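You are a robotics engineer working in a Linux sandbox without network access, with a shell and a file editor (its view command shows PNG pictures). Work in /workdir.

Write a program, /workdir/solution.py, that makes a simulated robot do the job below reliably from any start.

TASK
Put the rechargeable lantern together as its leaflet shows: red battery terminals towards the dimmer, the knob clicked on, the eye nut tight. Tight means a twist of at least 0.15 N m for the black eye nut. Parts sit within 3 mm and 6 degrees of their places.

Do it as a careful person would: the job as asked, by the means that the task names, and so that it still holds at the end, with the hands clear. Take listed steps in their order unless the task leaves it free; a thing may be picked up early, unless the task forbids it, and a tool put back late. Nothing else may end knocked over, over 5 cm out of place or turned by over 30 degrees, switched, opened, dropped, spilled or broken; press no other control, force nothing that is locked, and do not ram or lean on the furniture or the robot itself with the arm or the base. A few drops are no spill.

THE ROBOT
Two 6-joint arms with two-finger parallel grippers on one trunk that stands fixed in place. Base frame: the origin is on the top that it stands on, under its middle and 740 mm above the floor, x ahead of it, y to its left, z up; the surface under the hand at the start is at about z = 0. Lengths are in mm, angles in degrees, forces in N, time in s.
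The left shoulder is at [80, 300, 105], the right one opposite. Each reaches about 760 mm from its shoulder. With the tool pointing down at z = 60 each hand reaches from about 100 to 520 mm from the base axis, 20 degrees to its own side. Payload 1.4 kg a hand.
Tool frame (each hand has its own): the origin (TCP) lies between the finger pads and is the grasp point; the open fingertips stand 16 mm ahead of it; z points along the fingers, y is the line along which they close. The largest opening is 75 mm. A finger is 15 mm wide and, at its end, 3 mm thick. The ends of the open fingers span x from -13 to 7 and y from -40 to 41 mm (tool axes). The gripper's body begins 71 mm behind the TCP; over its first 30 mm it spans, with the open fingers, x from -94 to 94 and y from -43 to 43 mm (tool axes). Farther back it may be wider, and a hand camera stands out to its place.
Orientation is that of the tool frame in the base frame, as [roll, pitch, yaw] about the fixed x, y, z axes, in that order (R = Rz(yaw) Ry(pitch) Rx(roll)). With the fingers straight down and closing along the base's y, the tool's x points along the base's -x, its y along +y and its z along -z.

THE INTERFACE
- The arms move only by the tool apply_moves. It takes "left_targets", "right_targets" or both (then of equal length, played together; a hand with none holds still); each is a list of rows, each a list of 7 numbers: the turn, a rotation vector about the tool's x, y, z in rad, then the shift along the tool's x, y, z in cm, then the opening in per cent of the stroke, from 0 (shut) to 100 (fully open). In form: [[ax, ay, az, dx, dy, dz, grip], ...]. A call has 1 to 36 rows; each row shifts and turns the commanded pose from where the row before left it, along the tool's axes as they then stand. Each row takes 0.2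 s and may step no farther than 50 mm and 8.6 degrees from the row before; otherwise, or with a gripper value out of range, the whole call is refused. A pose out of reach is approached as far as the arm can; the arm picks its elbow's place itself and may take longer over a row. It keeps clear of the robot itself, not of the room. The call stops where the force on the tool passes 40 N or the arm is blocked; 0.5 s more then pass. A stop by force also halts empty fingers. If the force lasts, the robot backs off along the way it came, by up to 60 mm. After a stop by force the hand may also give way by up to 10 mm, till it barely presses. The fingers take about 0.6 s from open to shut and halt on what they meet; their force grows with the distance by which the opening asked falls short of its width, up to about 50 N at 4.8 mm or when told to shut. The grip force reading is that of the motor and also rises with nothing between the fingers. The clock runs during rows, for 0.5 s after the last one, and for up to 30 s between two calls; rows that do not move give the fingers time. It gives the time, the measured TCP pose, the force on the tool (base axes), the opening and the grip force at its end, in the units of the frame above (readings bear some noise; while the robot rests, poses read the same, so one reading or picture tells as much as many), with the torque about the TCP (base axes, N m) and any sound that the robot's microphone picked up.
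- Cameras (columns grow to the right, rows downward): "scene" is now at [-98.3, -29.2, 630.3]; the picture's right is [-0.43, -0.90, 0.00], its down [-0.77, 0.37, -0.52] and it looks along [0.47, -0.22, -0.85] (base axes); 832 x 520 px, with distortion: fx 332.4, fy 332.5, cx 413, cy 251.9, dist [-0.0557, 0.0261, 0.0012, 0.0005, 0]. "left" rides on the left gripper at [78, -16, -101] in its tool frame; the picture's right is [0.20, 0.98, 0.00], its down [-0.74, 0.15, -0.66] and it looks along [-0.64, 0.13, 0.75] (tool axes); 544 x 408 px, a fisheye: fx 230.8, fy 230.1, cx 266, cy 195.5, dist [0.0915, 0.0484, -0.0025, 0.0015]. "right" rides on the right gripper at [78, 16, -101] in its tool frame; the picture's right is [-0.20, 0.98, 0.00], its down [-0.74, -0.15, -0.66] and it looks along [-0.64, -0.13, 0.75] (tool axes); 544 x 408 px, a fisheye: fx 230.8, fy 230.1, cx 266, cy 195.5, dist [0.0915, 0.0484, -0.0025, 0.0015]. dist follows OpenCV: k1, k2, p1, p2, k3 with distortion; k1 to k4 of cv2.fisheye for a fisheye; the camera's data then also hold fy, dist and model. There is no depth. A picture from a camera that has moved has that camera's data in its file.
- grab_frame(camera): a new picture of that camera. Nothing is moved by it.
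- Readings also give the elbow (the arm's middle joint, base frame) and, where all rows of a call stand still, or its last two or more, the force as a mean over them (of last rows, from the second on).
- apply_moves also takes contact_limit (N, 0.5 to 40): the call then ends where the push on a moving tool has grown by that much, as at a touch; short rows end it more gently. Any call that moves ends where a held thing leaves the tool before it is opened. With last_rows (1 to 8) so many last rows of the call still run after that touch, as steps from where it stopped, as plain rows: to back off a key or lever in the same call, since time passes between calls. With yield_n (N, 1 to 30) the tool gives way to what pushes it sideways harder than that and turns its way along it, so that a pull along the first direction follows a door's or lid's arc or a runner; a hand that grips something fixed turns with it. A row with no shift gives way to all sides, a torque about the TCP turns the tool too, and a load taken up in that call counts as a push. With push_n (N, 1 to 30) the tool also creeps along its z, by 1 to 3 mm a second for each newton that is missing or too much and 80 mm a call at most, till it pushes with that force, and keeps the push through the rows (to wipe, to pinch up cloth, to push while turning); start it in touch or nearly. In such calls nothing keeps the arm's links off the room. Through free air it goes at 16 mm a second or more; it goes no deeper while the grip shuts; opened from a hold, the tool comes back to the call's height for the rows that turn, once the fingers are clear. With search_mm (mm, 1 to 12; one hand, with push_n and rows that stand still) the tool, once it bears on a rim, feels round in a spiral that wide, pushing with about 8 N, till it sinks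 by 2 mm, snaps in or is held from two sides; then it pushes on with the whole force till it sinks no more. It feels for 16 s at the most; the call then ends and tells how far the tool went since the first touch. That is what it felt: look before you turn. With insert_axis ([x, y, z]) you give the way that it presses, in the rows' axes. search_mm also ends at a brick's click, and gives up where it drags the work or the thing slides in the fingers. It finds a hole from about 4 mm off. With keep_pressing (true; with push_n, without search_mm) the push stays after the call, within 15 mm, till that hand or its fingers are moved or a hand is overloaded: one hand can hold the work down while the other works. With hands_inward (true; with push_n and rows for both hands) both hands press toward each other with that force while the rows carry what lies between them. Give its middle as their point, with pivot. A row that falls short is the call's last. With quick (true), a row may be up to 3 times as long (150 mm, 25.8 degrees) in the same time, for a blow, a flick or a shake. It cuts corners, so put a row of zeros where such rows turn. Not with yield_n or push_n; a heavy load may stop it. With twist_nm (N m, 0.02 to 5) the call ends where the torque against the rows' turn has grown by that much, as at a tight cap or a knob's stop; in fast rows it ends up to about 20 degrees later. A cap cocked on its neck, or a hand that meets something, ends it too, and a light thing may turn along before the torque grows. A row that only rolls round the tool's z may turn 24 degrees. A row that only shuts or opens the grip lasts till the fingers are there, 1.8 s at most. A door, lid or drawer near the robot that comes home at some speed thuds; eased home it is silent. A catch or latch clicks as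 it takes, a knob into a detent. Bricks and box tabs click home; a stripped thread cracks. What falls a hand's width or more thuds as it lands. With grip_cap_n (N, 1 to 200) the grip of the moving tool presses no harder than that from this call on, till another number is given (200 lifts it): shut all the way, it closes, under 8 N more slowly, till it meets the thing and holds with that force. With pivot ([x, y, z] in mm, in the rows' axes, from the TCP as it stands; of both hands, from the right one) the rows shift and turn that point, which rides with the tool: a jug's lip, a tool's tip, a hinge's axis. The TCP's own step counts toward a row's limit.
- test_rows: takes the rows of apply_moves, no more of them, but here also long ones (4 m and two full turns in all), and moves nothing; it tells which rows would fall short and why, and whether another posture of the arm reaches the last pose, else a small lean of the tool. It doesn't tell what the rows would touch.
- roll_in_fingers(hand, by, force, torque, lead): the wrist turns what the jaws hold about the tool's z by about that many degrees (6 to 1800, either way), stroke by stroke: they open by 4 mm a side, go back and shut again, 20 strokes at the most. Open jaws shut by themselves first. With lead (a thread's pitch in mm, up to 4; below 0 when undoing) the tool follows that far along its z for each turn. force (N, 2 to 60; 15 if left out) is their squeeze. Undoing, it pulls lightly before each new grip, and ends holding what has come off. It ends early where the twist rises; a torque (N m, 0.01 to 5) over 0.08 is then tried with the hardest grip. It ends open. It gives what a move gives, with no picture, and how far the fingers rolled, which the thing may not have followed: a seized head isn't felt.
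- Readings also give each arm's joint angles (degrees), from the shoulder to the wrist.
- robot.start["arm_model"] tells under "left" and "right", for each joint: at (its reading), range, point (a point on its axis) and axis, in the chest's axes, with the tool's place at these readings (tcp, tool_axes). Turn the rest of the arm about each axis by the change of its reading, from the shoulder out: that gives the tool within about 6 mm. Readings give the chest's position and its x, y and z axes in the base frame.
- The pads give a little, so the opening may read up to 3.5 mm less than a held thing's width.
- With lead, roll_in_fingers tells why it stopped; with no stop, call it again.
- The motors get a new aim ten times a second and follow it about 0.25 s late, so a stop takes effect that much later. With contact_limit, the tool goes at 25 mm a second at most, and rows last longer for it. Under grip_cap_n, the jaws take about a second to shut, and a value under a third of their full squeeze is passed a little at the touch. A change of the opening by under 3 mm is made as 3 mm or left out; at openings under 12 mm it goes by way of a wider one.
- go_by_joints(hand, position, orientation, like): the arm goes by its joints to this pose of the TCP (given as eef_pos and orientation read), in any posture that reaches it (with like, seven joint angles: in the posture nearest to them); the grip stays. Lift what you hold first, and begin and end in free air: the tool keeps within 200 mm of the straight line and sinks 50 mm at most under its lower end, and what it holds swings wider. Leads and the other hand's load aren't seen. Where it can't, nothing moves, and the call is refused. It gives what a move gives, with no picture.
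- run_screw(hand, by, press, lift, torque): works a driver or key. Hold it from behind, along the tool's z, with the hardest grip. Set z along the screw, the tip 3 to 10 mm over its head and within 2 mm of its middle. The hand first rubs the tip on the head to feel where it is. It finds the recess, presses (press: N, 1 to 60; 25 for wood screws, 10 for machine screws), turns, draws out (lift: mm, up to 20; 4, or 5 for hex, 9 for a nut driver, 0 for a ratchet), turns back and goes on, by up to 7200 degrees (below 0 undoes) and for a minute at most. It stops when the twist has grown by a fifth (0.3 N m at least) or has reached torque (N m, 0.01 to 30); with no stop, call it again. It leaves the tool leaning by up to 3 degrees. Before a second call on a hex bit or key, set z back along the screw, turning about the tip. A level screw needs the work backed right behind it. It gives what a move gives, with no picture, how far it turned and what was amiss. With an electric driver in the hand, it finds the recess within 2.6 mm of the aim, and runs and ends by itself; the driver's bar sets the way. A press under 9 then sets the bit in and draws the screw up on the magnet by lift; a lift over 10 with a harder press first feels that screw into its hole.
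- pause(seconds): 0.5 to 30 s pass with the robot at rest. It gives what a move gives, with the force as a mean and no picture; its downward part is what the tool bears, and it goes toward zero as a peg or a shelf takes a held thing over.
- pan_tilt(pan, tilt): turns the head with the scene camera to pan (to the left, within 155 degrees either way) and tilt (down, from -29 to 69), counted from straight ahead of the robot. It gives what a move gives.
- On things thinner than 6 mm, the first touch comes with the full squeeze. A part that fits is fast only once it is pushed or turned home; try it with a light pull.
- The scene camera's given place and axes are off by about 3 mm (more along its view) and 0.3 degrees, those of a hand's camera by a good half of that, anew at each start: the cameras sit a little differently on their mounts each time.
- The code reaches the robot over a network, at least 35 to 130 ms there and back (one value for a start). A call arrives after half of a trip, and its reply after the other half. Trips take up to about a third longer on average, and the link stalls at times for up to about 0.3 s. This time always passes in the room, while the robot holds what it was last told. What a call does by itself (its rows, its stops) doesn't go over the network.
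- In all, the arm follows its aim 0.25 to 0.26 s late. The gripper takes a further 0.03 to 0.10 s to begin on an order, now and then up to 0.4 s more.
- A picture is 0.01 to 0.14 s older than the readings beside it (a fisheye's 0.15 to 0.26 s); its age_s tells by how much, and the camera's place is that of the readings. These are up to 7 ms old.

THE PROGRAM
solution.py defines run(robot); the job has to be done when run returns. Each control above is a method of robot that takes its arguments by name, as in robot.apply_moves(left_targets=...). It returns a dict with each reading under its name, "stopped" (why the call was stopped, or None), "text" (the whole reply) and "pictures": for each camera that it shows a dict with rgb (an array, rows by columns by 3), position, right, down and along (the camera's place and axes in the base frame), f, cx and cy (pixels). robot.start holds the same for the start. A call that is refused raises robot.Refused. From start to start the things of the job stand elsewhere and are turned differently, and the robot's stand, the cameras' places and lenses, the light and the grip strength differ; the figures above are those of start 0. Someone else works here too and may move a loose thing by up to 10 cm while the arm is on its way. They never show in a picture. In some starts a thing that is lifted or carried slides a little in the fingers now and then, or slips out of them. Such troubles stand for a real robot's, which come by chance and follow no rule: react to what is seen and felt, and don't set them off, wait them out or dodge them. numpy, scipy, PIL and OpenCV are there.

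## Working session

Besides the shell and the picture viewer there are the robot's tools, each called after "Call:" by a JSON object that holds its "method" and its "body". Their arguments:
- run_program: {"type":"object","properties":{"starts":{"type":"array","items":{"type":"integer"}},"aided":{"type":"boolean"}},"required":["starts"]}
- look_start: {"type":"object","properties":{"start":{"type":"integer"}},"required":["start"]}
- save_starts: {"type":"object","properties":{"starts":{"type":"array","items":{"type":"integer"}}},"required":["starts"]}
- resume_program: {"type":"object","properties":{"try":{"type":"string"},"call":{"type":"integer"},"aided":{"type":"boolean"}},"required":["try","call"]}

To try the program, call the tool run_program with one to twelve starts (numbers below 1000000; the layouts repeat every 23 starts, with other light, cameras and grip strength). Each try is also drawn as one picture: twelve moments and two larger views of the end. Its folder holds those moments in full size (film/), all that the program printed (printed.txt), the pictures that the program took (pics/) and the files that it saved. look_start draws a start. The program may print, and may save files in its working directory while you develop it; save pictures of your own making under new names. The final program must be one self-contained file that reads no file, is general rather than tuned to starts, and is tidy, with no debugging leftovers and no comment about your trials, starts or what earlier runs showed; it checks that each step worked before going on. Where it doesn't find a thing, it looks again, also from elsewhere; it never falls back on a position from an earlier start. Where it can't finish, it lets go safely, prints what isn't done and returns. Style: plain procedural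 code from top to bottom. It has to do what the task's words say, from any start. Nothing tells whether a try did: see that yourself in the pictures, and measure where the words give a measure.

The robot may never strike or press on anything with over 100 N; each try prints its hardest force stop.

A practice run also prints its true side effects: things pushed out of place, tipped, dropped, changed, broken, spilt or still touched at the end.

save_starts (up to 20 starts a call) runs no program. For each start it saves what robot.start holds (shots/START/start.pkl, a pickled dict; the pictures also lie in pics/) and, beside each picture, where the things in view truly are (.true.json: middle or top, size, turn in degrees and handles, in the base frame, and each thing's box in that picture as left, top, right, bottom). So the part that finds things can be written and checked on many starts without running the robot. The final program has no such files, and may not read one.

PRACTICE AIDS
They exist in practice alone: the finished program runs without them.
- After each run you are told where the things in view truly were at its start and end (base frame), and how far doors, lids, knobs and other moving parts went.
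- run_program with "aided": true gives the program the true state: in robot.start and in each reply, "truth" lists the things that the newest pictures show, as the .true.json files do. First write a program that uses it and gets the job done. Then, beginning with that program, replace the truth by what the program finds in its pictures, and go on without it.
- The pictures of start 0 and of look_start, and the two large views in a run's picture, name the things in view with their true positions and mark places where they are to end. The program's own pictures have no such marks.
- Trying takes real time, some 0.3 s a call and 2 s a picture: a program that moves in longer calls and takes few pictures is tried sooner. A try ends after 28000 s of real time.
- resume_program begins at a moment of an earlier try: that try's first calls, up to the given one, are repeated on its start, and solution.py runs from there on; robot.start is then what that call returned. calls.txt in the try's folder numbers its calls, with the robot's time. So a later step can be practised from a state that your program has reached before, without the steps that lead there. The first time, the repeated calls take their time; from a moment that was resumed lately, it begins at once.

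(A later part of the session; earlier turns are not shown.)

```bash
cd /workdir/dev; cat src/30_pictures.py src/40_estimate.py
```

```text
# ---------------------------------------------------------------- pictures

table_shades = {}


def pixels(view, points):
    """Where points in the camera's frame fall in its picture."""
    x, y, z = np.moveaxis(points, -1, 0)
    k = view["dist"]
    if view["model"] == "fisheye":
        off = np.hypot(x, y) + 1e-9
        angle = np.arctan2(off, z)
        scale = angle * np.polyval([*k[3::-1], 1], np.minimum(angle, 1.5) ** 2) / off
        u, v = x * scale, y * scale
    else:
        x, y = x / np.maximum(z, 1), y / np.maximum(z, 1)
        r2 = np.minimum(x * x + y * y, 3)
        scale = 1 + r2 * (k[0] + r2 * (k[1] + r2 * k[4])) + 2 * (k[2] * y + k[3] * x).clip(-.01, .01)
        u, v = x * scale + k[3] * r2, y * scale + k[2] * r2
    return np.stack([u * view["f"] + view["cx"], v * view["fy"] + view["cy"]], -1)


def rays(view, uv):
    """The unit rays through these pixels, in the camera's frame."""
    focal, centre = np.array([view["f"], view["fy"]]), np.array([view["cx"], view["cy"]])
    flat = (uv - centre) / focal
    if view["model"] == "fisheye":
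        off = norm(flat, axis=-1, keepdims=True) + 1e-9
        angles = np.linspace(0, 1.5, 300)
        angle = np.interp(off, angles * np.polyval([*view["dist"][3::-1], 1], angles ** 2), angles)
        return np.concatenate([np.sin(angle) * flat / off, np.cos(angle)], -1)
    ray = np.concatenate([flat, np.ones_like(flat[..., :1])], -1)
    for _ in range(5):
        ray[..., :2] += (uv - pixels(view, ray * 100)) / focal
    return ray / norm(ray, axis=-1, keepdims=True)


def sample(image, uv):
    """The image at these pixels, and 0 beyond its border."""
    flat = np.float32(uv).reshape(-1, 2).clip(-9, 9999)
    padded = np.resize(flat, (len(flat) // 1000 + 1, 1000, 2))
    values = cv2.remap(image, padded, None, cv2.INTER_LINEAR)
    return values.reshape((-1,) + image.shape[2:])[:len(flat)].reshape(uv.shape[:-1] + image.shape[2:])


def colour_classes(camera, rgb):
    """How much each pixel is of each colour, whatever the light; the green table is the grey card."""
    image = rgb.astype(np.float32)
    bare = image[(image[..., 1] > image[..., 0] * 1.1 + 3) & (image[..., 1] > image[..., 2] * 1.1 + 3)]
    shades = table_shades.setdefault(camera, [])
    shades.append(np.r_[np.median(bare, 0) * len(bare), len(bare)] if len(bare) else np.r_[100, 127, 97, 1])
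    total = np.sum(shades, 0)
    image *= np.float32([100, 127, 97] / total[:3] * total[3])
    r, g, b = cv2.GaussianBlur(image, (0, 0), .6).transpose(2, 0, 1)
    warm, sunny, light = (r - g) / (r + g + 12), (g - b) / (g + b + 12), (r + g + b) / 3
    red = ramp(warm, .08, .3) * ramp(sunny, .5, .3)
    yellow = ramp(sunny, .22, .42) * ramp(warm, -.06, .02) * ramp(warm, .45, .3) * ramp(light, 35, 55)
    blue = ramp(sunny, 0, -.18) * ramp(warm, 0, -.1) * ramp(light, 12, 25)
    table = ramp((sunny - warm) / 2, .045, .095) * (1 - yellow)
    plain = (1 - red) * (1 - blue) * (1 - yellow)
    black = ramp(light, 75, 45) * plain * np.maximum(1 - table, ramp(light, 45, 30))
    green = ramp(-warm, .13, .24) * ramp(sunny, .08, .16) * ramp(light, 20, 35)
    return {
        "image": image, "red": red, "yellow": yellow, "blue": blue, "table": table, "steel": plain * (1 - table),
        "black": black, "green": green, "dark": np.maximum(black, green),
        "white": ramp(light, 85, 150) * (1 - red) * (1 - table) * (1 - blue),
        "glass": ramp(sunny, .115, .07) * ramp(light, 60, 90) * (1 - red) * (1 - blue),
        "hole": ramp(r / (cv2.blur(r, (15, 15)) + 5), .7, .35),
        "pale": ramp(g - cv2.blur(g, (15, 15)), 5, 50)}


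def normals(faces):
    return np.cross(faces[:, 2] - faces[:, 0], faces[:, 3] - faces[:, 1])


def cast(faces, directions):
    """The nearest face that each ray from the origin meets (or -1), and its distance."""
    normal = normals(faces)
    offset = (normal * faces[:, 0]).sum(1)
    facing = np.flatnonzero(offset < 0)
    walls = np.float32(np.cross(faces[facing], np.roll(faces[facing], -1, 1)))
    within = np.ones((len(directions), len(facing)), bool)
    for side in range(4):
        within &= np.float32(directions) @ walls[:, side].T <= 0
    ray, hit = np.nonzero(within)
    hit = facing[hit]
    distance = offset[hit] / np.minimum((normal[hit] * directions[ray]).sum(1), -1e-9)
    order = np.argsort(-distance)
    face, depth = np.full(len(directions), -1), np.full(len(directions), np.inf)
    face[ray[order]], depth[ray[order]] = hit[order], distance[order]
    return face, depth


def stencil(view, shape, pose):
    """Points of a shape that the camera sees, by colour class, and points just round its outline."""
    faces, paint = posed(inv(view["pose"]) @ pose, shape)
    uv = pixels(view, faces.reshape(-1, 3))
    low, high = uv.min(0), uv.max(0)
    pad = 2 + .14 * (high - low)
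    directions = rays(view, grid(*np.linspace(low - pad, high + pad, 36).T))
    face, depth = cast(faces, directions)
    beside, near = (minimum_filter(depth.reshape(36, 36), size).ravel() for size in (3, 7))
    colour = np.where(face >= 0, COLOUR[paint[face]], np.where(np.isinf(beside) & np.isfinite(near), "around", "blank"))
    points = moved(view["pose"], directions * np.where(face >= 0, depth, np.minimum(near, 1e4))[:, None])
    return {name: points[colour == name] for name in sorted(set(colour) - {"blank", "hole"})}


def likeness(view, groups, main_colour, shifts):
    """How well a stencil agrees with the picture at each of these shifts, from 0 to 1."""
    inside, total, around, shown = 0, 1e-9, 0, 1
    for colour, points in groups.items():
        weight = len(points) ** .5
        points = points[np.linspace(0, len(points) - 1, min(len(points), int(6 + 2 * weight))).astype(int)]
        uv = pixels(view, moved(inv(view["pose"]), points + shifts[:, None]))
        clear = sample(view["clear"], uv)
        seen = clear.sum(1) + 1e-9
        if colour == "around":
            fits = (1 - sample(view[main_colour], uv)) * (.6 + .4 * sample(view["table"], uv))
            around = (fits * clear).sum(1) / seen
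        else:
            inside += weight * (sample(view[colour], uv) * clear).sum(1) / len(points)
            total += weight * seen / len(points)
        if colour in ("around", main_colour):
            shown = shown * ramp(seen / len(points), .15, .6)
    return inside / total * around * shown + np.zeros(len(shifts))


def match(view, shape, main_colour, pose, reach, step, turns=(0,), taken=()):
    """The best likeness of a shape on the table within reach of a pose, and the pose that gives it."""
    best = (-1, pose)
    for _ in range(3):
        line = np.arange(-int(reach / step), int(reach / step) + 1) * step
        shifts = grid(line, line, [0])
        shifts = shifts[norm(shifts, axis=1) <= reach + 1e-6]
        free = np.ones(len(shifts))
        for place, room in taken:
            free *= norm((pose[:3, 3] + shifts - place)[:, :2], axis=1) > room
        best = (-1, pose)
        for degrees in turns:
            turned = shift(*pose[:3, 3]) @ turn(Z, degrees) @ shift(*-pose[:3, 3]) @ pose
            scores = likeness(view, stencil(view, shape, turned), main_colour, shifts) * free
            if scores.max() > best[0]:
                best = scores.max(), shift(*shifts[scores.argmax()]) @ turned
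        if best[0] < .15:
            break
        pose, reach, step = best[1], 1.5 * step, step / 2
        if len(turns) > 1:
            turns = np.array([-.5, 0, .5]) * (turns[1] - turns[0])
    return best


def outline(view, shape, local, others):
    """Points along the edges of a shape that should show, with the paints on their two sides."""
    faces, paint = posed(local, shape)
    facing = (normals(faces) * faces[:, 0]).sum(1) < 0
    face, side, beyond = shape[2].T
    keep = facing[face] & (paint[face] != PAINT["blank"]) & (~facing[beyond] | (paint[face] < paint[beyond]))
    face, side = face[keep], side[keep]
    a, b = faces[face, side], faces[face, (side + 1) % 4]
    lengths = norm(pixels(view, a) - pixels(view, b), axis=1).clip(1e-6, 300)
    ends = np.r_[0, np.cumsum(lengths)]
    along = np.arange(.5, ends[-1], max(1.5, ends[-1] / 900))
    edge = np.searchsorted(ends, along) - 1
    share = (along - ends[edge]) / lengths[edge]
    share = share / (share + (1 - share) * (norm(b, axis=1) / norm(a, axis=1))[edge])
    points = a[edge] + (b - a)[edge] * share[:, None]
    uv, far = pixels(view, points), norm(points, axis=1)
    tangent = pixels(view, points + (b - a)[edge] * 1e-3) - uv
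    outward = tangent[:, ::-1] * [-1, 1] / (norm(tangent, axis=1, keepdims=True) + 1e-12)
    all_faces, all_paint = join((faces, paint), *others)
    hit, depth = cast(all_faces, rays(view, np.concatenate([uv + off * outward for off in (-.15, .15, -1.2, 1.2)])))
    hit, depth = hit.reshape(4, -1), depth.reshape(4, -1)
    sides = np.append(all_paint, PAINT["table"])[hit]
    keep = (abs(depth[0] - far) < 12) & (depth[:2].max(0) > far - 2) & (sides[0] == paint[face[edge]]) & (sides[0] != sides[1])
    broad = np.where(COLOUR[sides[0]] == COLOUR[sides[1]], sides[2:] == sides[:2], COLOUR[sides[2:]] == COLOUR[sides[:2]])
    keep &= broad.all(0) & (sides[1] != PAINT["finger"])
    keep &= (uv > 5).all(1) & (uv < np.array(view["rgb"].shape[1::-1]) - 6).all(1) & (points[:, Z] > .3 * far)
    rim = (hit[1] < 0) | (hit[1] >= len(faces))
    return moved(inv(local), points[keep]), outward[keep], sides[:2, keep], rim[keep]


def find_edges(view, uv, outward, sides, reach):
    """How far out from each point its edge lies in the picture, in pixels, and how sure that is."""
    def falling(profile, width):
        return -gaussian_filter1d(profile, width, axis=1, order=1, mode="nearest")

    offsets = np.arange(-reach - 4, reach + 4.1, .5)
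    lines = uv[:, None] + offsets[:, None] * outward[:, None]
    lines = np.stack([lines + across * (outward[:, ::-1] * [-1, 1])[:, None] for across in (-1, 0, 1)])
    rgb, row = sample(view["image"], lines).mean(0), np.arange(len(uv))
    inner, outer = COLOUR[sides]
    profile = np.zeros(rgb.shape[:2])
    for colour in sorted((set(inner) | set(outer)) - {"table", "blank"}):
        profile += sample(view[colour], lines).mean(0) * (1. * (inner == colour) - (outer == colour))[:, None]
    shaded = inner == outer
    profile[shaded] = (rgb.mean(2) * np.sign(BRIGHTNESS[sides[0]] - BRIGHTNESS[sides[1]])[:, None] / 90)[shaded]
    fall = falling(profile, 1.6)
    vague = VAGUE[sides[0]] & ~shaded
    fall[vague] = (fall.clip(0) + .45 * norm(falling(rgb, 1.6), axis=2) / (rgb.mean(2) + 30))[vague]
    fall *= (fall >= np.roll(fall, 1, 1)) & (fall > np.roll(fall, -1, 1)) & (abs(offsets) <= reach + .5)
    at = np.argmax(fall * np.exp(-.5 * (offsets / reach) ** 2), 1).clip(7, len(offsets) - 8)
    sure = ramp(fall[row, at], .012, .07) * np.where(shaded, .3, 1)
    fall = falling((rgb * (rgb[row, at - 4] - rgb[row, at + 4])[:, None]).sum(2), 1.2)
    at += np.argmax(fall[row[:, None], at[:, None] + np.arange(-3, 4)], 1) - 3
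    before, peak, after = (fall[row, at + step] for step in (-1, 0, 1))
    return offsets[at] + np.clip(.25 * (before - after) / np.minimum(before - 2 * peak + after, -1e-6), -.5, .5), sure
# ---------------------------------------------------------------- where the parts and the hands truly are

# One Kalman filter holds each part's pose error and each arm's errors: six steady joint offsets,
# six that change with the posture, and the camera's place on the hand.
SLOTS = {hand: np.arange(18) + 18 * index for index, hand in enumerate(HANDS)}
SLOTS.update({name: np.arange(6) + 36 + 6 * index for index, name in enumerate(PARTS)})
UNKNOWNS = 36 + 6 * len(PARTS)
POSTURE_SPREAD = .2
ARM_SPREAD = np.r_[[2.] * 6, [POSTURE_SPREAD] * 6, [1.8] * 3, [.25] * 3]

covariance = np.zeros((UNKNOWNS, UNKNOWNS))
arms = {}    # per hand: read joints, finger gap, errors, camera mount, command
things = {}  # per part: what it is on (a hand, the base, or None for the table), its pose on that, if its turn is known


def located(name, change=np.zeros(UNKNOWNS)):
    """The pose of a part, or of a hand as its camera has it, with the unknowns changed by so much."""
    own = change[..., SLOTS[name]]
    if name in HANDS:
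        errors = arms[name]["errors"] + own
        return tool_pose(name, arms[name]["joints"] + errors[..., :6] + errors[..., 6:12]) @ twist(errors[..., 12:])
    pose, parent = things[name]["pose"] @ twist(own), things[name]["on"]
    return located(parent, change) @ pose if parent else pose


def offsets(hand):
    return arms[hand]["errors"][:6] + arms[hand]["errors"][6:12]


def true_joints(hand):
    return arms[hand]["joints"] + offsets(hand)


def true_tool(hand):
    return tool_pose(hand, true_joints(hand))


def note_joints(hand, tool):
    """Takes a new reading; the offsets that depend on the posture fade as the arm travels."""
    joints, slots = arm_joints(hand, tool), SLOTS[hand][6:12]
    kept = np.exp(-max(0, abs(joints - arms[hand]["joints"]).max() - .1) / 60)
    arms[hand]["joints"] = joints
    arms[hand]["errors"][6:12] *= kept
    covariance[slots] *= kept
    covariance[:, slots] *= kept
    covariance[slots, slots] += POSTURE_SPREAD ** 2 * (1 - kept ** 2)


def doubt(name, spread):
    covariance[SLOTS[name], SLOTS[name]] += np.square(spread)


def assume(name, parent, pose, spread):
    """Starts a part's estimate anew."""
    things[name] = {"turn known": False, **things.get(name, {}), "on": parent, "pose": pose}
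    covariance[SLOTS[name]] = covariance[:, SLOTS[name]] = 0
    doubt(name, spread)


def assume_on_table(name, pose, spread, turn_spread):
    up = abs(pose[Z, :3])
    assume(name, None, pose, np.r_[spread * (1 - up) + .1, turn_spread * up + .1])


def respin(name, degrees):
    """Turns a part's estimate about its own axis, and takes that turn as roughly known."""
    slots, spin = SLOTS[name], np.kron(np.eye(2), turn(Z, -degrees)[:3, :3])
    spin[5] = 0
    covariance[slots] = spin @ covariance[slots]
    covariance[:, slots] = covariance[:, slots] @ spin.T
    doubt(name, [0, 0, 0, 0, 0, 6])
    things[name].update({"pose": things[name]["pose"] @ turn(Z, degrees), "turn known": True})


def parts_on(parent):
    return [name for name, thing in things.items() if thing["on"] == parent]


def carried_with(name):
    """The parts that count as one body with the base, once the deck hides its inside."""
    return [part for part in parts_on(name) if KIND[part] != "battery"] if "deck" in parts_on(name) else []


def shape_of(name):
    """The shape to fit, with its seams."""
    def own(part):
        detailed = KIND[part] in DETAILED and things[part]["turn known"] and not carried_with(part)
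        return (DETAILED if detailed else PLAIN)[KIND[part]]

    shapes = [own(name)] + [(*posed(things[part]["pose"], own(part)), own(part)[2]) for part in carried_with(name)]
    firsts = np.cumsum([0] + [len(shape[0]) for shape in shapes])
    return *join(*shapes), np.concatenate([shape[2] + [first, 0, first] for shape, first in zip(shapes, firsts)])


def whole_shape(name):
    return join(PLAIN[KIND[name]], *[posed(things[part]["pose"], PLAIN[KIND[part]]) for part in parts_on(name)])


def middle(name):
    return moved(located(name), np.array([[0, 0, min(HEIGHT[name], 60) / 2]]))[0]


def camera_pose(picture):
    return np.r_[np.c_[picture["right"], picture["down"], picture["along"], picture["position"]], [[0, 0, 0, 1]]]


def hand_view(hand, picture):
    """A hand camera's picture with its colour classes, and where neither fingers nor load hide the scene."""
    mount = arms[hand]["mount"]
    note_joints(hand, camera_pose(picture) @ inv(mount))
    view = {**picture, **colour_classes(hand, picture["rgb"]), "camera": hand, "pose": located(hand) @ mount}
    view["hand"] = posed(inv(view["pose"]) @ true_tool(hand), hand_shape(arms[hand]["gap"]))
    load = [posed(inv(view["pose"]) @ located(name), whole_shape(name)) for name in parts_on(hand)]
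    height, width = view["rgb"].shape[:2]
    lattice = grid(np.arange(height // 4) * 4 + 1.5, np.arange(width // 4) * 4 + 1.5)[:, ::-1]
    clear = cast(join(view["hand"], *load)[0], rays(view, lattice))[0] < 0
    view["clear"] = cv2.resize(np.float32(clear).reshape(height // 4, -1), (width, height))
    return view


def neighbours(view, name):
    """The shapes, in the camera's frame, that may hide a part or show behind it."""
    def cone(part):
        centre = moved(inv(view["pose"]) @ located(part), np.array([[0, 0, HEIGHT[part] / 2]]))[0]
        return centre / norm(centre), np.arcsin(min(1, np.hypot(RADIUS[part], HEIGHT[part] / 2) / norm(centre)))

    axis, width = cone(name)
    others = [part for part in things if part not in [name, *carried_with(name)]]
    near = [part for part in others if np.arccos(min(1, cone(part)[0] @ axis)) < width + cone(part)[1]]
    return [view["hand"]] + [posed(inv(view["pose"]) @ located(part), PLAIN[KIND[part]]) for part in near]


def expected(view, name, change):
    """A part's pose in the camera's frame, how that follows the unknowns, and its covariance."""
    changes = change + np.r_[np.zeros((1, UNKNOWNS)), 1e-3 * np.eye(UNKNOWNS)]
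    local = inv(located(view["camera"], changes) @ arms[view["camera"]]["mount"]) @ located(name, changes)
    slope = untwist(inv(local[0]) @ local[1:]).T / 1e-3
    ray = inv(local[0])[:3, 3]
    size = max(RADIUS[name], HEIGHT[name] / 2)
    shape_error = block_diag(np.eye(3) * (.1 + norm(ray) / 1500) ** 2 + np.outer(ray, ray) * (.15 / size) ** 2,
                             np.eye(3) * (.1 + 12 / size) ** 2)
    return local[0], slope, slope @ covariance @ slope.T + shape_error


def robust_step(rows, off, sure, reach, prior, ahead, step):
    """The change that best closes the gaps to the edges found, heeding those less that disagree; and what it then knows."""
    for width in np.geomspace(reach, max(.5, reach / 3), 6):
        weight = sure / (1 + ((off - rows @ step) / width) ** 2) ** 2 / max(.6, width / 2) ** 2
        knowledge = rows.T @ (rows * weight[:, None]) + prior
        step = np.linalg.solve(knowledge, rows.T @ (off * weight) - prior @ ahead)
    return step, knowledge


def align_camera(hand, picture):
    """Measures how a camera sits on its hand by the outline of the open fingers."""
    def seen(errors, along):
        edge = np.array([np.interp(along, range(len(FINGER_OUTLINE)), column) for column in FINGER_OUTLINE.T]).T
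        points = np.concatenate([(edge + [0, arms[hand]["gap"] / 2, 0]) * [1, side, 1] for side in (1, -1)])
        return pixels(view, moved(inv(twist(errors) @ arms[hand]["mount"]), points))

    view, errors = {**picture, **colour_classes(hand, picture["rgb"])}, np.zeros(6)
    along = grid(range(len(FINGER_OUTLINE) - 1), np.arange(.1, 1, .1)).sum(1)
    sides = np.tile([[PAINT["steel"]], [PAINT["table"]]], 2 * len(along))
    for reach in (9, 6, 4, 2.5, 1.5):
        uv = seen(errors, along)
        tangent = (seen(errors, along + 1e-3) - uv) * np.repeat([1, -1], len(along))[:, None]
        outward = tangent[:, ::-1] * [-1, 1] / norm(tangent, axis=1, keepdims=True)
        off, sure = find_edges(view, uv, outward, sides, reach)
        rows = ((seen(errors + 1e-3 * np.eye(6), along) - uv) * outward).sum(2).T / 1e-3
        step, knowledge = robust_step(rows, off, sure, reach, np.diag(ARM_SPREAD[12:] ** -2), errors, np.zeros(6))
        errors = errors + step
    if np.mean((abs(off - rows @ step) < .7) & (sure > .25)) > .65:
        slots = SLOTS[hand][12:]
        arms[hand]["errors"][12:] = errors
        covariance[np.ix_(slots, slots)] = inv(knowledge) + np.diag([.4, .4, .4, .05, .05, .05]) ** 2


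def fit(view, name, guess, reach):
    """Draws a part's edges onto the picture's, from a guess in the camera's frame; None if too few show."""
    shape, others = shape_of(name), neighbours(view, name)
    local, change, bias = guess, np.zeros(UNKNOWNS), 0
    nudges = twist(1e-3 * np.eye(6))
    for reach in np.geomspace(reach, 1.5, 3 + int(reach / 2.5)):
        pose, slope, spread = expected(view, name, change)
        ahead = slope @ change + untwist(inv(pose) @ local)
        points, outward, sides, rim = outline(view, shape, local, others)
        if len(points) < 12:
            return None
        uv = pixels(view, moved(local, points))
        off, sure = find_edges(view, uv, outward, sides, reach)
        rows = np.c_[((pixels(view, moved(local @ nudges, points)) - uv) * outward).sum(2).T / 1e-3, rim]
        prior = block_diag(inv(spread), 1 / .25 ** 2)
        step, knowledge = robust_step(rows, off, sure, reach, prior, np.r_[ahead, 0], np.r_[np.zeros(6), bias])
        local, bias, ahead = local @ twist(step[:6]), step[6], ahead + step[:6]
        gain = covariance @ slope.T @ inv(spread)
        change = gain @ ahead
    plain = COLOUR[sides[0]] != COLOUR[sides[1]]
    agrees = (abs(off - rows @ step) < 1.2) & (sure > .25)
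    return {"local": local, "change": change, "learnt": gain @ (spread - inv(knowledge)[:6, :6]) @ gain.T,
            "surprise": ahead @ inv(spread) @ ahead, "quality": (agrees & plain).sum() / (plain.sum() + 6)}


def merit(result):
    return result["quality"] - result["surprise"] / 150 if result else 0


def accept(view, result):
    covariance[:] -= (result["learnt"] + result["learnt"].T) / 2
    for hand in HANDS:
        arms[hand]["errors"] += result["change"][SLOTS[hand]]
    for name, thing in things.items():
        thing["pose"] = thing["pose"] @ twist(result["change"][SLOTS[name]])
    view["pose"] = located(view["camera"]) @ arms[view["camera"]]["mount"]


def marked_turn(view, name, local):
    """By how much the base or the deck must turn for its marks to lie where they show, or None."""
    turns, score = np.arange(-180, 180, 1.5), 0
    if inv(local)[Z, 3] < .55 * norm(local[:3, 3]):
        return None
    for part in carried_with(name) or [name] + parts_on(name):
        pose = local @ turn(Z, turns) @ inv(located(name)) @ located(part)
        for colour, *place in MARKS.get(KIND[part], ()):
            uv = pixels(view, moved(pose, place + grid([-2, 0, 2], [-2, 0, 2], [0])))
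            score = score + (sample(view[colour], uv) * sample(view["clear"], uv)).mean(1) ** .5
    best = score.argmax()
    rival = score[abs((turns - turns[best] + 180) % 360 - 180) > 30].max()
    return turns[best] if score[best] > max(.9, rival + .2) else None


def taken_places(name):
    return [(located(part)[:3, 3], .8 * RADIUS[part]) for part in parts_on(None) if part != name and "seen" in things[part]]


def sight(view, name, far=False):
    """Finds a part on the table in a hand's picture, near its expected place or far round it."""
    local, _, spread = expected(view, name, np.zeros(UNKNOWNS))
    reach = 130 if far else 4 + 3 * np.sqrt(np.trace(spread[:3, :3]))
    boxy, turns = KIND[name] in ("battery", "dimmer"), (0,)
    if boxy or far and parts_on(name):
        turns = np.arange(0, 360, 20) if far or not things[name]["turn known"] else (-8, 0, 8)
    step = max(1.5, min(RADIUS[name] / 5, reach / 3), reach / 28)
    score, pose = match(view, whole_shape(name), MAIN_COLOUR[name], located(name), reach, step, turns, taken_places(name))
    if score < .3:
        return False
    guess, before = inv(view["pose"]) @ pose, (dict(things[name]), covariance.copy())
    pixel_reach = np.clip(3 + np.radians(np.sqrt(np.trace(spread[3:, 3:]))) * HEIGHT[name] * view["f"] / norm(local[:3, 3]), 4, 16)
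    if boxy and not things[name]["turn known"]:
        respin(name, heading(inv(located(name)) @ pose))
    result = None if far else fit(view, name, guess, pixel_reach)
    # What surprises has been moved; where that does not explain it either, the arm is not where it was thought to be.
    if far or result and result["surprise"] > 30:
        things[name]["turn known"] &= boxy or bool(norm((pose - located(name))[:3, 3]) < 8)
        assume_on_table(name, pose, 15, 10)
        result = fit(view, name, guess, pixel_reach)
    if result and result["surprise"] > 30 and result["quality"] > .8:
        doubt(view["camera"], ARM_SPREAD * (np.arange(18) < 6))
        result = fit(view, name, guess, pixel_reach)
    if result and name in DETAILS and not (parts_on(name) and things[name]["turn known"]):
        degrees = marked_turn(view, name, result["local"])
        if degrees is not None and (abs(degrees) > 10 or not things[name]["turn known"]):
            respin(name, degrees)
            result = fit(view, name, result["local"] @ turn(Z, degrees), 3)
    if not result or result["quality"] < .5 or result["surprise"] > 40:
        things[name], covariance[:] = before
        return False
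    accept(view, result)
    things[name]["seen"] = True
    room["clutter"] = [piece for piece in room["clutter"] if distance(middle(name), [piece]) > 0]
    return True


def refine(view, name, reach=4):
    """Fits a part that is held or already in place, from where it is expected."""
    result = fit(view, name, inv(view["pose"]) @ located(name), reach)
    if not result or result["quality"] < .45 or result["surprise"] > 30:
        return False
    accept(view, result)
    return True


def in_view(view, name):
    centre = moved(inv(view["pose"]), middle(name)[None])
    return norm(centre) < 360 and centre[0, Z] > .55 * norm(centre) and sample(view["clear"], pixels(view, centre))[0] > .5
```

```bash
cd /workdir/dev; cat src/50_room.py src/55_survey.py
```

```text
# ---------------------------------------------------------------- the room and how near an arm comes to it

def solid(x, y, height, angle=0, half_x=0, half_y=0, rounding=0, wall=FULL, rise=0, padding=0):
    """An upright box with rounded corners, hollow beyond its wall, its top rising along y, padded all round."""
    return x, y, height, angle, half_x, half_y, rounding, wall, rise, padding


# The room that the robot keeps free round its trunk, its mast and the feet of its arms.
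ROBOT_SOLIDS = [solid(0, 0, 11, padding=72)] + [solid(-18 - 27 * step, 0, 113 + 84 * step, padding=40) for step in range(5)]
ROBOT_SOLIDS += [piece for y in (300, -300) for piece in (solid(62, y, 21, half_y=82, padding=51), solid(61, y, 112, padding=73))]
LINK_BALLS = [np.array([(0, 0, z, r, r) for z, r in ((60, 42), (115, 42), (170, 45), (220, 50), (264, 55))], float),
              np.array([(x, 0, z, r, r - 20) for x, z, r in ((-45, 45, 50), (-60, 100, 40), (-60, 150, 38), (-60, 200, 38))], float),
              np.array([(0, 0, 0, 42, 64), (0, 0, 74, 38, 60)], float)]
NO_LOAD = np.zeros((0, 5))
PARKED = np.array([-100., 10, 70, 80, 90, 0])
ARM_BALLS = sum(len(balls) for balls in LINK_BALLS)

room = {}  # the table's map, pose and half sizes; wall and leaflets as fixed solids; unknown things as clutter


def part_solids(name, pose):
    if pose[Z, Z] > .9:
        return [solid(*pose[:2, 3], pose[Z, 3] + bulk[4], heading(pose), *bulk[:4]) for bulk in BULK[KIND[name]]]
    corners = moved(pose, SHAPES[KIND[name]][0].reshape(-1, 3))
    centre, size, angle = cv2.minAreaRect(np.float32(corners[:, :2]))
    return [solid(*centre, corners[:, Z].max(), angle, size[0] / 2, size[1] / 2)]


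def obstacles(*but):
    """The solids of the room and of all the parts that are neither held nor named."""
    standing = parts_on(None) + (parts_on("base") if "base" in parts_on(None) else [])
    parts = [piece for name in standing if name not in but for piece in part_solids(name, located(name))]
    return room["fixed"] + room["clutter"] + parts


def distance(points, solids):
    """How far each point is from the nearest of the solids."""
    nearest, points = np.full(points.shape[:-1], 1e3, np.float32), np.float32(points)
    low, high = points.reshape(-1, 3).min(0) - 90, points.reshape(-1, 3).max(0) + 90
    for x, y, height, angle, half_x, half_y, rounding, wall, rise, padding in np.array(solids, float).tolist():
        size = np.hypot(half_x, half_y) + rounding + padding
        if x + size < low[X] or x - size > high[X] or y + size < low[Y] or y - size > high[Y]:
            continue
        cos, sin = float(np.cos(np.radians(angle))), float(np.sin(np.radians(angle)))
        dx, dy = points[..., X] - x, points[..., Y] - y
        along = dy * cos - dx * sin
        a, b = abs(dx * cos + dy * sin) - half_x, abs(along) - half_y
        side = np.sqrt(np.maximum(a, 0) ** 2 + np.maximum(b, 0) ** 2) + np.minimum(np.maximum(a, b), 0) - rounding
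        side = np.maximum(side, -side - wall)
        above = (points[..., Z] - height - rise * along) / (1 + rise * rise) ** .5
        outside = np.sqrt(np.maximum(side, 0) ** 2 + np.maximum(above, 0) ** 2)
        nearest = np.minimum(nearest, outside + np.minimum(np.maximum(side, above), 0) - padding)
    return nearest


def body_balls(hand, joints, gap, load=NO_LOAD):
    """The centres and the two radii of the balls that fill an arm: first its links, then its hand and load."""
    sets = LINK_BALLS + [np.r_[hand_balls(hand, gap), load]]
    centres = [moved(pose, balls[:, :3]) for pose, balls in zip(link_poses(hand, joints), sets)]
    return np.concatenate(centres, -2), *np.concatenate(sets)[:, 3:].T


def load_balls(name, grip):
    """Balls that fill a part held at this pose in the tool's frame."""
    half_x, half_y, rounding = BULK[KIND[name]][0][:3]
    radius = min(12, max(rounding, min(half_x, half_y)))
    angle = np.radians(np.arange(0, 360, 30 if rounding > 30 else 90) + 45)
    ring = np.c_[np.cos(angle), np.sin(angle)]
    ring = np.sign(ring) * (np.array([half_x, half_y]) - radius * .7) if half_x else ring * (rounding - radius)
    heights = np.arange(radius * .8, max(BULK[KIND[name]][0][4] - radius / 2, radius), 1.5 * radius)
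    centres = moved(grip, np.array([(*place, z) for place in ring for z in heights]))
    return np.c_[centres, np.full((len(centres), 2), radius)]


def other_hand(hand):
    return HANDS[1 - HANDS.index(hand)]


def arm_solids(hand, joints):
    """An idle arm as solids that the other one must keep out of."""
    centres, radii, _ = body_balls(hand, joints, 75)
    extra = np.where(np.arange(len(radii)) < len(LINK_BALLS[0]), 13, 30)
    return [solid(*centre, padding=radius + more) for centre, radius, more in zip(centres, radii, extra) if radius > 14]


def nearness(hand, joints, gap, solids):
    centres, radii, _ = body_balls(hand, joints, gap)
    return (distance(centres, solids) - radii).min(-1)


def clearance(hand, joints, gap, solids, load=NO_LOAD, idle=None):
    """How near these postures come to the solids, the robot and its idle arm, and how low the hand gets."""
    centres, radii, kept_free = body_balls(hand, joints, gap, load)
    near = (distance(centres[..., 3:, :], solids) - radii[3:]).min(-1)
    robot = ROBOT_SOLIDS + arm_solids(other_hand(hand), arms[other_hand(hand)]["joints"] if idle is None else idle)
    as_read = body_balls(hand, joints - offsets(hand), gap, load)[0]
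    near = np.minimum(near, 7 + (distance(as_read[..., 5:, :], robot) - kept_free[5:]).min(-1))
    bulky = ARM_BALLS + np.flatnonzero(radii[ARM_BALLS:] > 11.5)
    apart = norm(centres[..., bulky, None, :] - centres[..., None, :8, :], axis=-1) - radii[bulky, None] - radii[:8]
    for posture in arms[hand]["barred"]:
        near = np.minimum(near, 1.5 * norm((joints - posture) * [1, 1, 1, .5, .5, .2], axis=-1) - 3)
    return np.minimum(near, apart.min((-1, -2))), (centres[..., Z] - radii - 4 * (radii > 14))[..., ARM_BALLS:].min(-1)


def table_margin(points):
    return (room["half"] - abs(moved(inv(room["table"]), points)[..., :2])).min(-1)
# ---------------------------------------------------------------- the head camera's survey

CELL = 5.
CELLS = grid(np.arange(-1100, 1100, CELL), np.arange(-1100, 1100, CELL), [0])
USUAL_LIKENESS = {"base": .8, "battery": .62, "dimmer": .62, "deck": .9, "knob": .8,
                  "reflector": .85, "column": .65, "globe": .8, "hood": .95, "nut": .75}

mistakes = []  # (kind, pose) where a closer look did not find what the head camera saw


def cover(view, corners, grow=0):
    """Marks the part of a picture that these points span as hidden."""
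    local = moved(inv(view["pose"]), corners)
    if (local[:, Z] > 20).sum() > 2:
        hull = cv2.convexHull(np.int32(pixels(view, local[local[:, Z] > 20]).clip(-3000, 3000)))
        cv2.fillConvexPoly(view["clear"], hull, 0)
        cv2.polylines(view["clear"], [hull], True, 0, 1 + grow)


def scene_view(picture):
    """A head camera's picture with its colour classes, and where the robot does not hide the table."""
    view = {**picture, **colour_classes("scene", picture["rgb"]), "camera": "scene", "pose": camera_pose(picture)}
    view["clear"] = np.ones(view["rgb"].shape[:2], np.float32)
    ball = grid(*[[-1, -.4, .4, 1]] * 3)
    ball /= norm(ball, axis=1, keepdims=True)
    for hand in HANDS:
        centres, radii, _ = body_balls(hand, true_joints(hand), arms[hand]["gap"])
        radii = radii + np.where(np.arange(len(radii)) < ARM_BALLS, 2, 10)
        for index, (centre, radius) in enumerate(zip(centres, radii)):
            before = centres[index - 1] if 0 < index < ARM_BALLS else centre if index else shoulder(hand) - [0, 0, 70]
            cover(view, np.r_[centre + radius * ball, before + radius * ball])
        cover(view, grid([20, 100], SIDE[hand] * np.array([-404, -196]), [0, 22]))
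    cover(view, np.r_[62 * ball, 52 * ball + [0, 0, 90]])
    cover(view, np.r_[26 * ball + [0, 0, 105], 26 * ball + [-130, 0, 500]])
    return view


def table_map(views):
    """For each cell of the table's plane, the most that it looked like table, or -1 if it did not show."""
    best = np.full(len(CELLS), -1.)
    for view in views:
        local = moved(inv(view["pose"]), CELLS)
        uv = pixels(view, local)
        shown = (sample(view["clear"], uv) > .9) & (local[:, Z] > 100)
        best = np.maximum(best, np.where(shown, sample(view["table"], uv), -1))
    return best.reshape(-1, int(len(CELLS) ** .5))


def blobs(mask, least):
    count, labels, stats, _ = cv2.connectedComponentsWithStats(np.uint8(mask))
    return [np.argwhere(labels == index) for index in range(1, count) if stats[index, cv2.CC_STAT_AREA] >= least]


def find_leaflets(seen, table):
    """The notches that the leaflets' front edges cut into the bare table."""
    front, board, ends = strips = np.zeros((3, 101, 9), np.float32)
    front[9:-9, :3], board[9:-9, 4:7], ends[:8, 4:6], ends[-8:, 4:6] = 1, -1, 1, 1
    evidence = np.float32(np.where(seen < 0, 0, 2 * seen - 1))
    scores, places, turns = [], [], []
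    for degrees in np.arange(-24, 24.1, 1):
        points = moved(table @ turn(Z, degrees), CELLS)
        aligned = sample(evidence, ((points - CELLS[0]) / CELL)[:, 1::-1]).reshape(seen.shape)
        fits = np.array([cv2.filter2D(aligned, -1, strip / abs(strip).sum()).ravel() for strip in strips])
        keep = np.flatnonzero((fits[0] > .3) & (fits[1] > .5) & (fits[2] > .1))
        keep = keep[table_margin(points[keep]) > 110]
        scores, places, turns = scores + list([2, 2, 1] @ fits[:, keep]), places + list(points[keep]), turns + [degrees] * len(keep)
    leaflets = []
    for index in np.argsort(scores)[::-1]:
        if all(norm(places[index] - pose[:3, 3]) > 480 for pose in leaflets):
            leaflets.append(shift(*places[index]) @ turn(Z, heading(table) + turns[index]) @ shift(y=91))
    return leaflets


def find_room(views):
    """The table, the leaflets that stand along one of its long sides, and the wall behind them."""
    seen = room["seen"] = np.maximum(room.get("seen", -1), table_map(views))
    patches = blobs(cv2.morphologyEx(np.uint8(seen > .9), cv2.MORPH_OPEN, np.ones((3, 3))), 500)
    if not patches:
        raise Trouble("the table does not show")
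    centre, size, angle = cv2.minAreaRect(np.float32(np.concatenate(patches) * CELL + CELLS[0, :2]))
    table = shift(*centre) @ turn(Z, angle + 90 * (size[1] > size[0]))
    if table[X, Y] < 0:
        table = table @ turn(Z, 180)
    half = np.array([max(size), min(size)]) / 2
    room.update(table=table, half=half)
    leaflets = find_leaflets(seen, table)
    fixed = [solid(*(table @ shift(y=half[Y] + 500))[:2, 3], 2000, heading(table), 3000, 500)]
    for pose in leaflets:
        fixed.append(solid(*(pose @ shift(y=-31))[:2, 3], 142, heading(pose), 218, 70, rise=2))
        fixed.append(solid(*(pose @ shift(y=70))[:2, 3], 270, heading(pose), 215, 32))
    room.update(fixed=fixed, clutter=room.get("clutter", []))
    for view in views:
        for pose in leaflets:
            cover(view, moved(pose, SHAPES["leaflet"][0].reshape(-1, 3)), 3)


def seeds(view, name):
    """Places on the table where the picture has a patch of a part's colour."""
    height = min(HEIGHT[name], 50) / 2
    size = max(1.2, min(RADIUS[name], 25) * view["f"] / 1700)
    strength = cv2.GaussianBlur(view[MAIN_COLOUR[name]] * view["clear"], (0, 0), size)
    if RADIUS[name] < 30:
        strength = strength - cv2.GaussianBlur(view[MAIN_COLOUR[name]], (0, 0), 4 * size)
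    peaks = np.argwhere((strength > .2) & (strength >= cv2.dilate(strength, np.ones((int(4 * size) | 1,) * 2))))
    directions = rays(view, peaks[:, ::-1].astype(float)) @ view["pose"][:3, :3].T
    places = view["pose"][:3, 3] + directions * (height - view["pose"][Z, 3]) / np.minimum(directions[:, Z:], -.01)
    reach = np.min([norm(places - shoulder(hand), axis=1) for hand in HANDS], 0)
    kept = []
    for index in np.argsort(-strength[tuple(peaks.T)]):
        place = places[index] * [1, 1, 0]
        free = distance(place, room["fixed"]) > 0 and distance(place, ROBOT_SOLIDS) > -14
        if free and reach[index] < 800 and table_margin(place[None])[0] > 0:
            if all(norm(place - other) > max(20, .7 * RADIUS[name]) for other in kept):
                kept.append(place)
    return kept[:12]


def roughness(view, pose):
    """How uneven the red of a large disc is: the base has ribs, the deck is smooth."""
    ring = moved(pose @ turn(Z, np.arange(0, 360, 6)), np.array([(r, 0, 20) for r in range(18, 48, 4)]))
    uv = pixels(view, moved(inv(view["pose"]), ring))
    red, clear = sample(view["image"], uv)[..., 0], sample(view["clear"], uv) > .5
    both = clear & np.roll(clear, 2, 0)
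    return np.median(abs(red - np.roll(red, 2, 0))[both] / (red[both] + 5)) if both.sum() > 20 else .07


def candidates(view, names):
    """Rows of (likeness, kind, pose) for all that may be one of these parts, standing upright."""
    found = []
    for kind, name in {KIND[name]: name for name in names}.items():
        for place in seeds(view, name):
            turns = {"battery": np.arange(0, 360, 30), "dimmer": np.arange(0, 180, 30)}.get(kind, (0,))
            reach, step = 10 + .6 * max(RADIUS[name], HEIGHT[name] / 4), 2 + RADIUS[name] / 12
            score, pose = match(view, SHAPES[kind], MAIN_COLOUR[name], shift(*place), reach, step, turns)
            if kind in ("base", "deck"):
                ribbed = ramp(roughness(view, pose), .03, .06)
                score *= .5 + .5 * (ribbed if kind == "base" else 1 - ribbed)
            if score > .2:
                found.append((score, kind, pose))
    return found


def choose_parts(found, names):
    """Gives each of these parts the likeliest candidate that no other part has; returns those left without."""
    sure = [pose[:2, 3] for score, kind, pose in found if score > .6 and kind in ("base", "battery", "deck", "knob")]
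    centre = np.median(sure + [located(name)[:2, 3] for name in parts_on(None) if name not in names] or [[300, 0]], 0)
    rated = [(score / USUAL_LIKENESS[kind] * ramp(norm(pose[:2, 3] - centre), 900, 480), kind, pose) for score, kind, pose in found]
    missing = list(names)
    for name in names:
        things.pop(name, None)
    for score, kind, pose in sorted(rated, key=lambda find: -find[0]):
        name = next((name for name in missing if KIND[name] == kind), None)
        if name and score > .62:
            taken = [(located(part), .8 * (RADIUS[part] + RADIUS[name])) for part in parts_on(None)]
            taken += [(place, 25) for wrong, place in mistakes if wrong == kind]
            if all(norm((pose - place)[:2, 3]) > space for place, space in taken):
                assume_on_table(name, pose, 5, 10 if kind in ("battery", "dimmer") else 1)
                missing.remove(name)
    return missing


def find_clutter(views):
    """Whatever else stands on the table, taken to be about as high as it is long."""
    views = [{**view, "clear": view["clear"].copy()} for view in views]
    for view in views:
        for name in parts_on(None):
            cover(view, moved(located(name), whole_shape(name)[0].reshape(-1, 3)), 10)
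    seen = table_map(views)
    room["clutter"] = []
    for cells in blobs((seen >= 0) & (seen < .3) & (table_margin(CELLS) > 15).reshape(seen.shape), 8):
        centre, size, angle = cv2.minAreaRect(np.float32(cells * CELL + CELLS[0, :2]))
        if min(size) > 8:
            room["clutter"].append(solid(*centre, np.clip(max(size), 30, 280), angle, size[0] / 2, size[1] / 2, 4))
```

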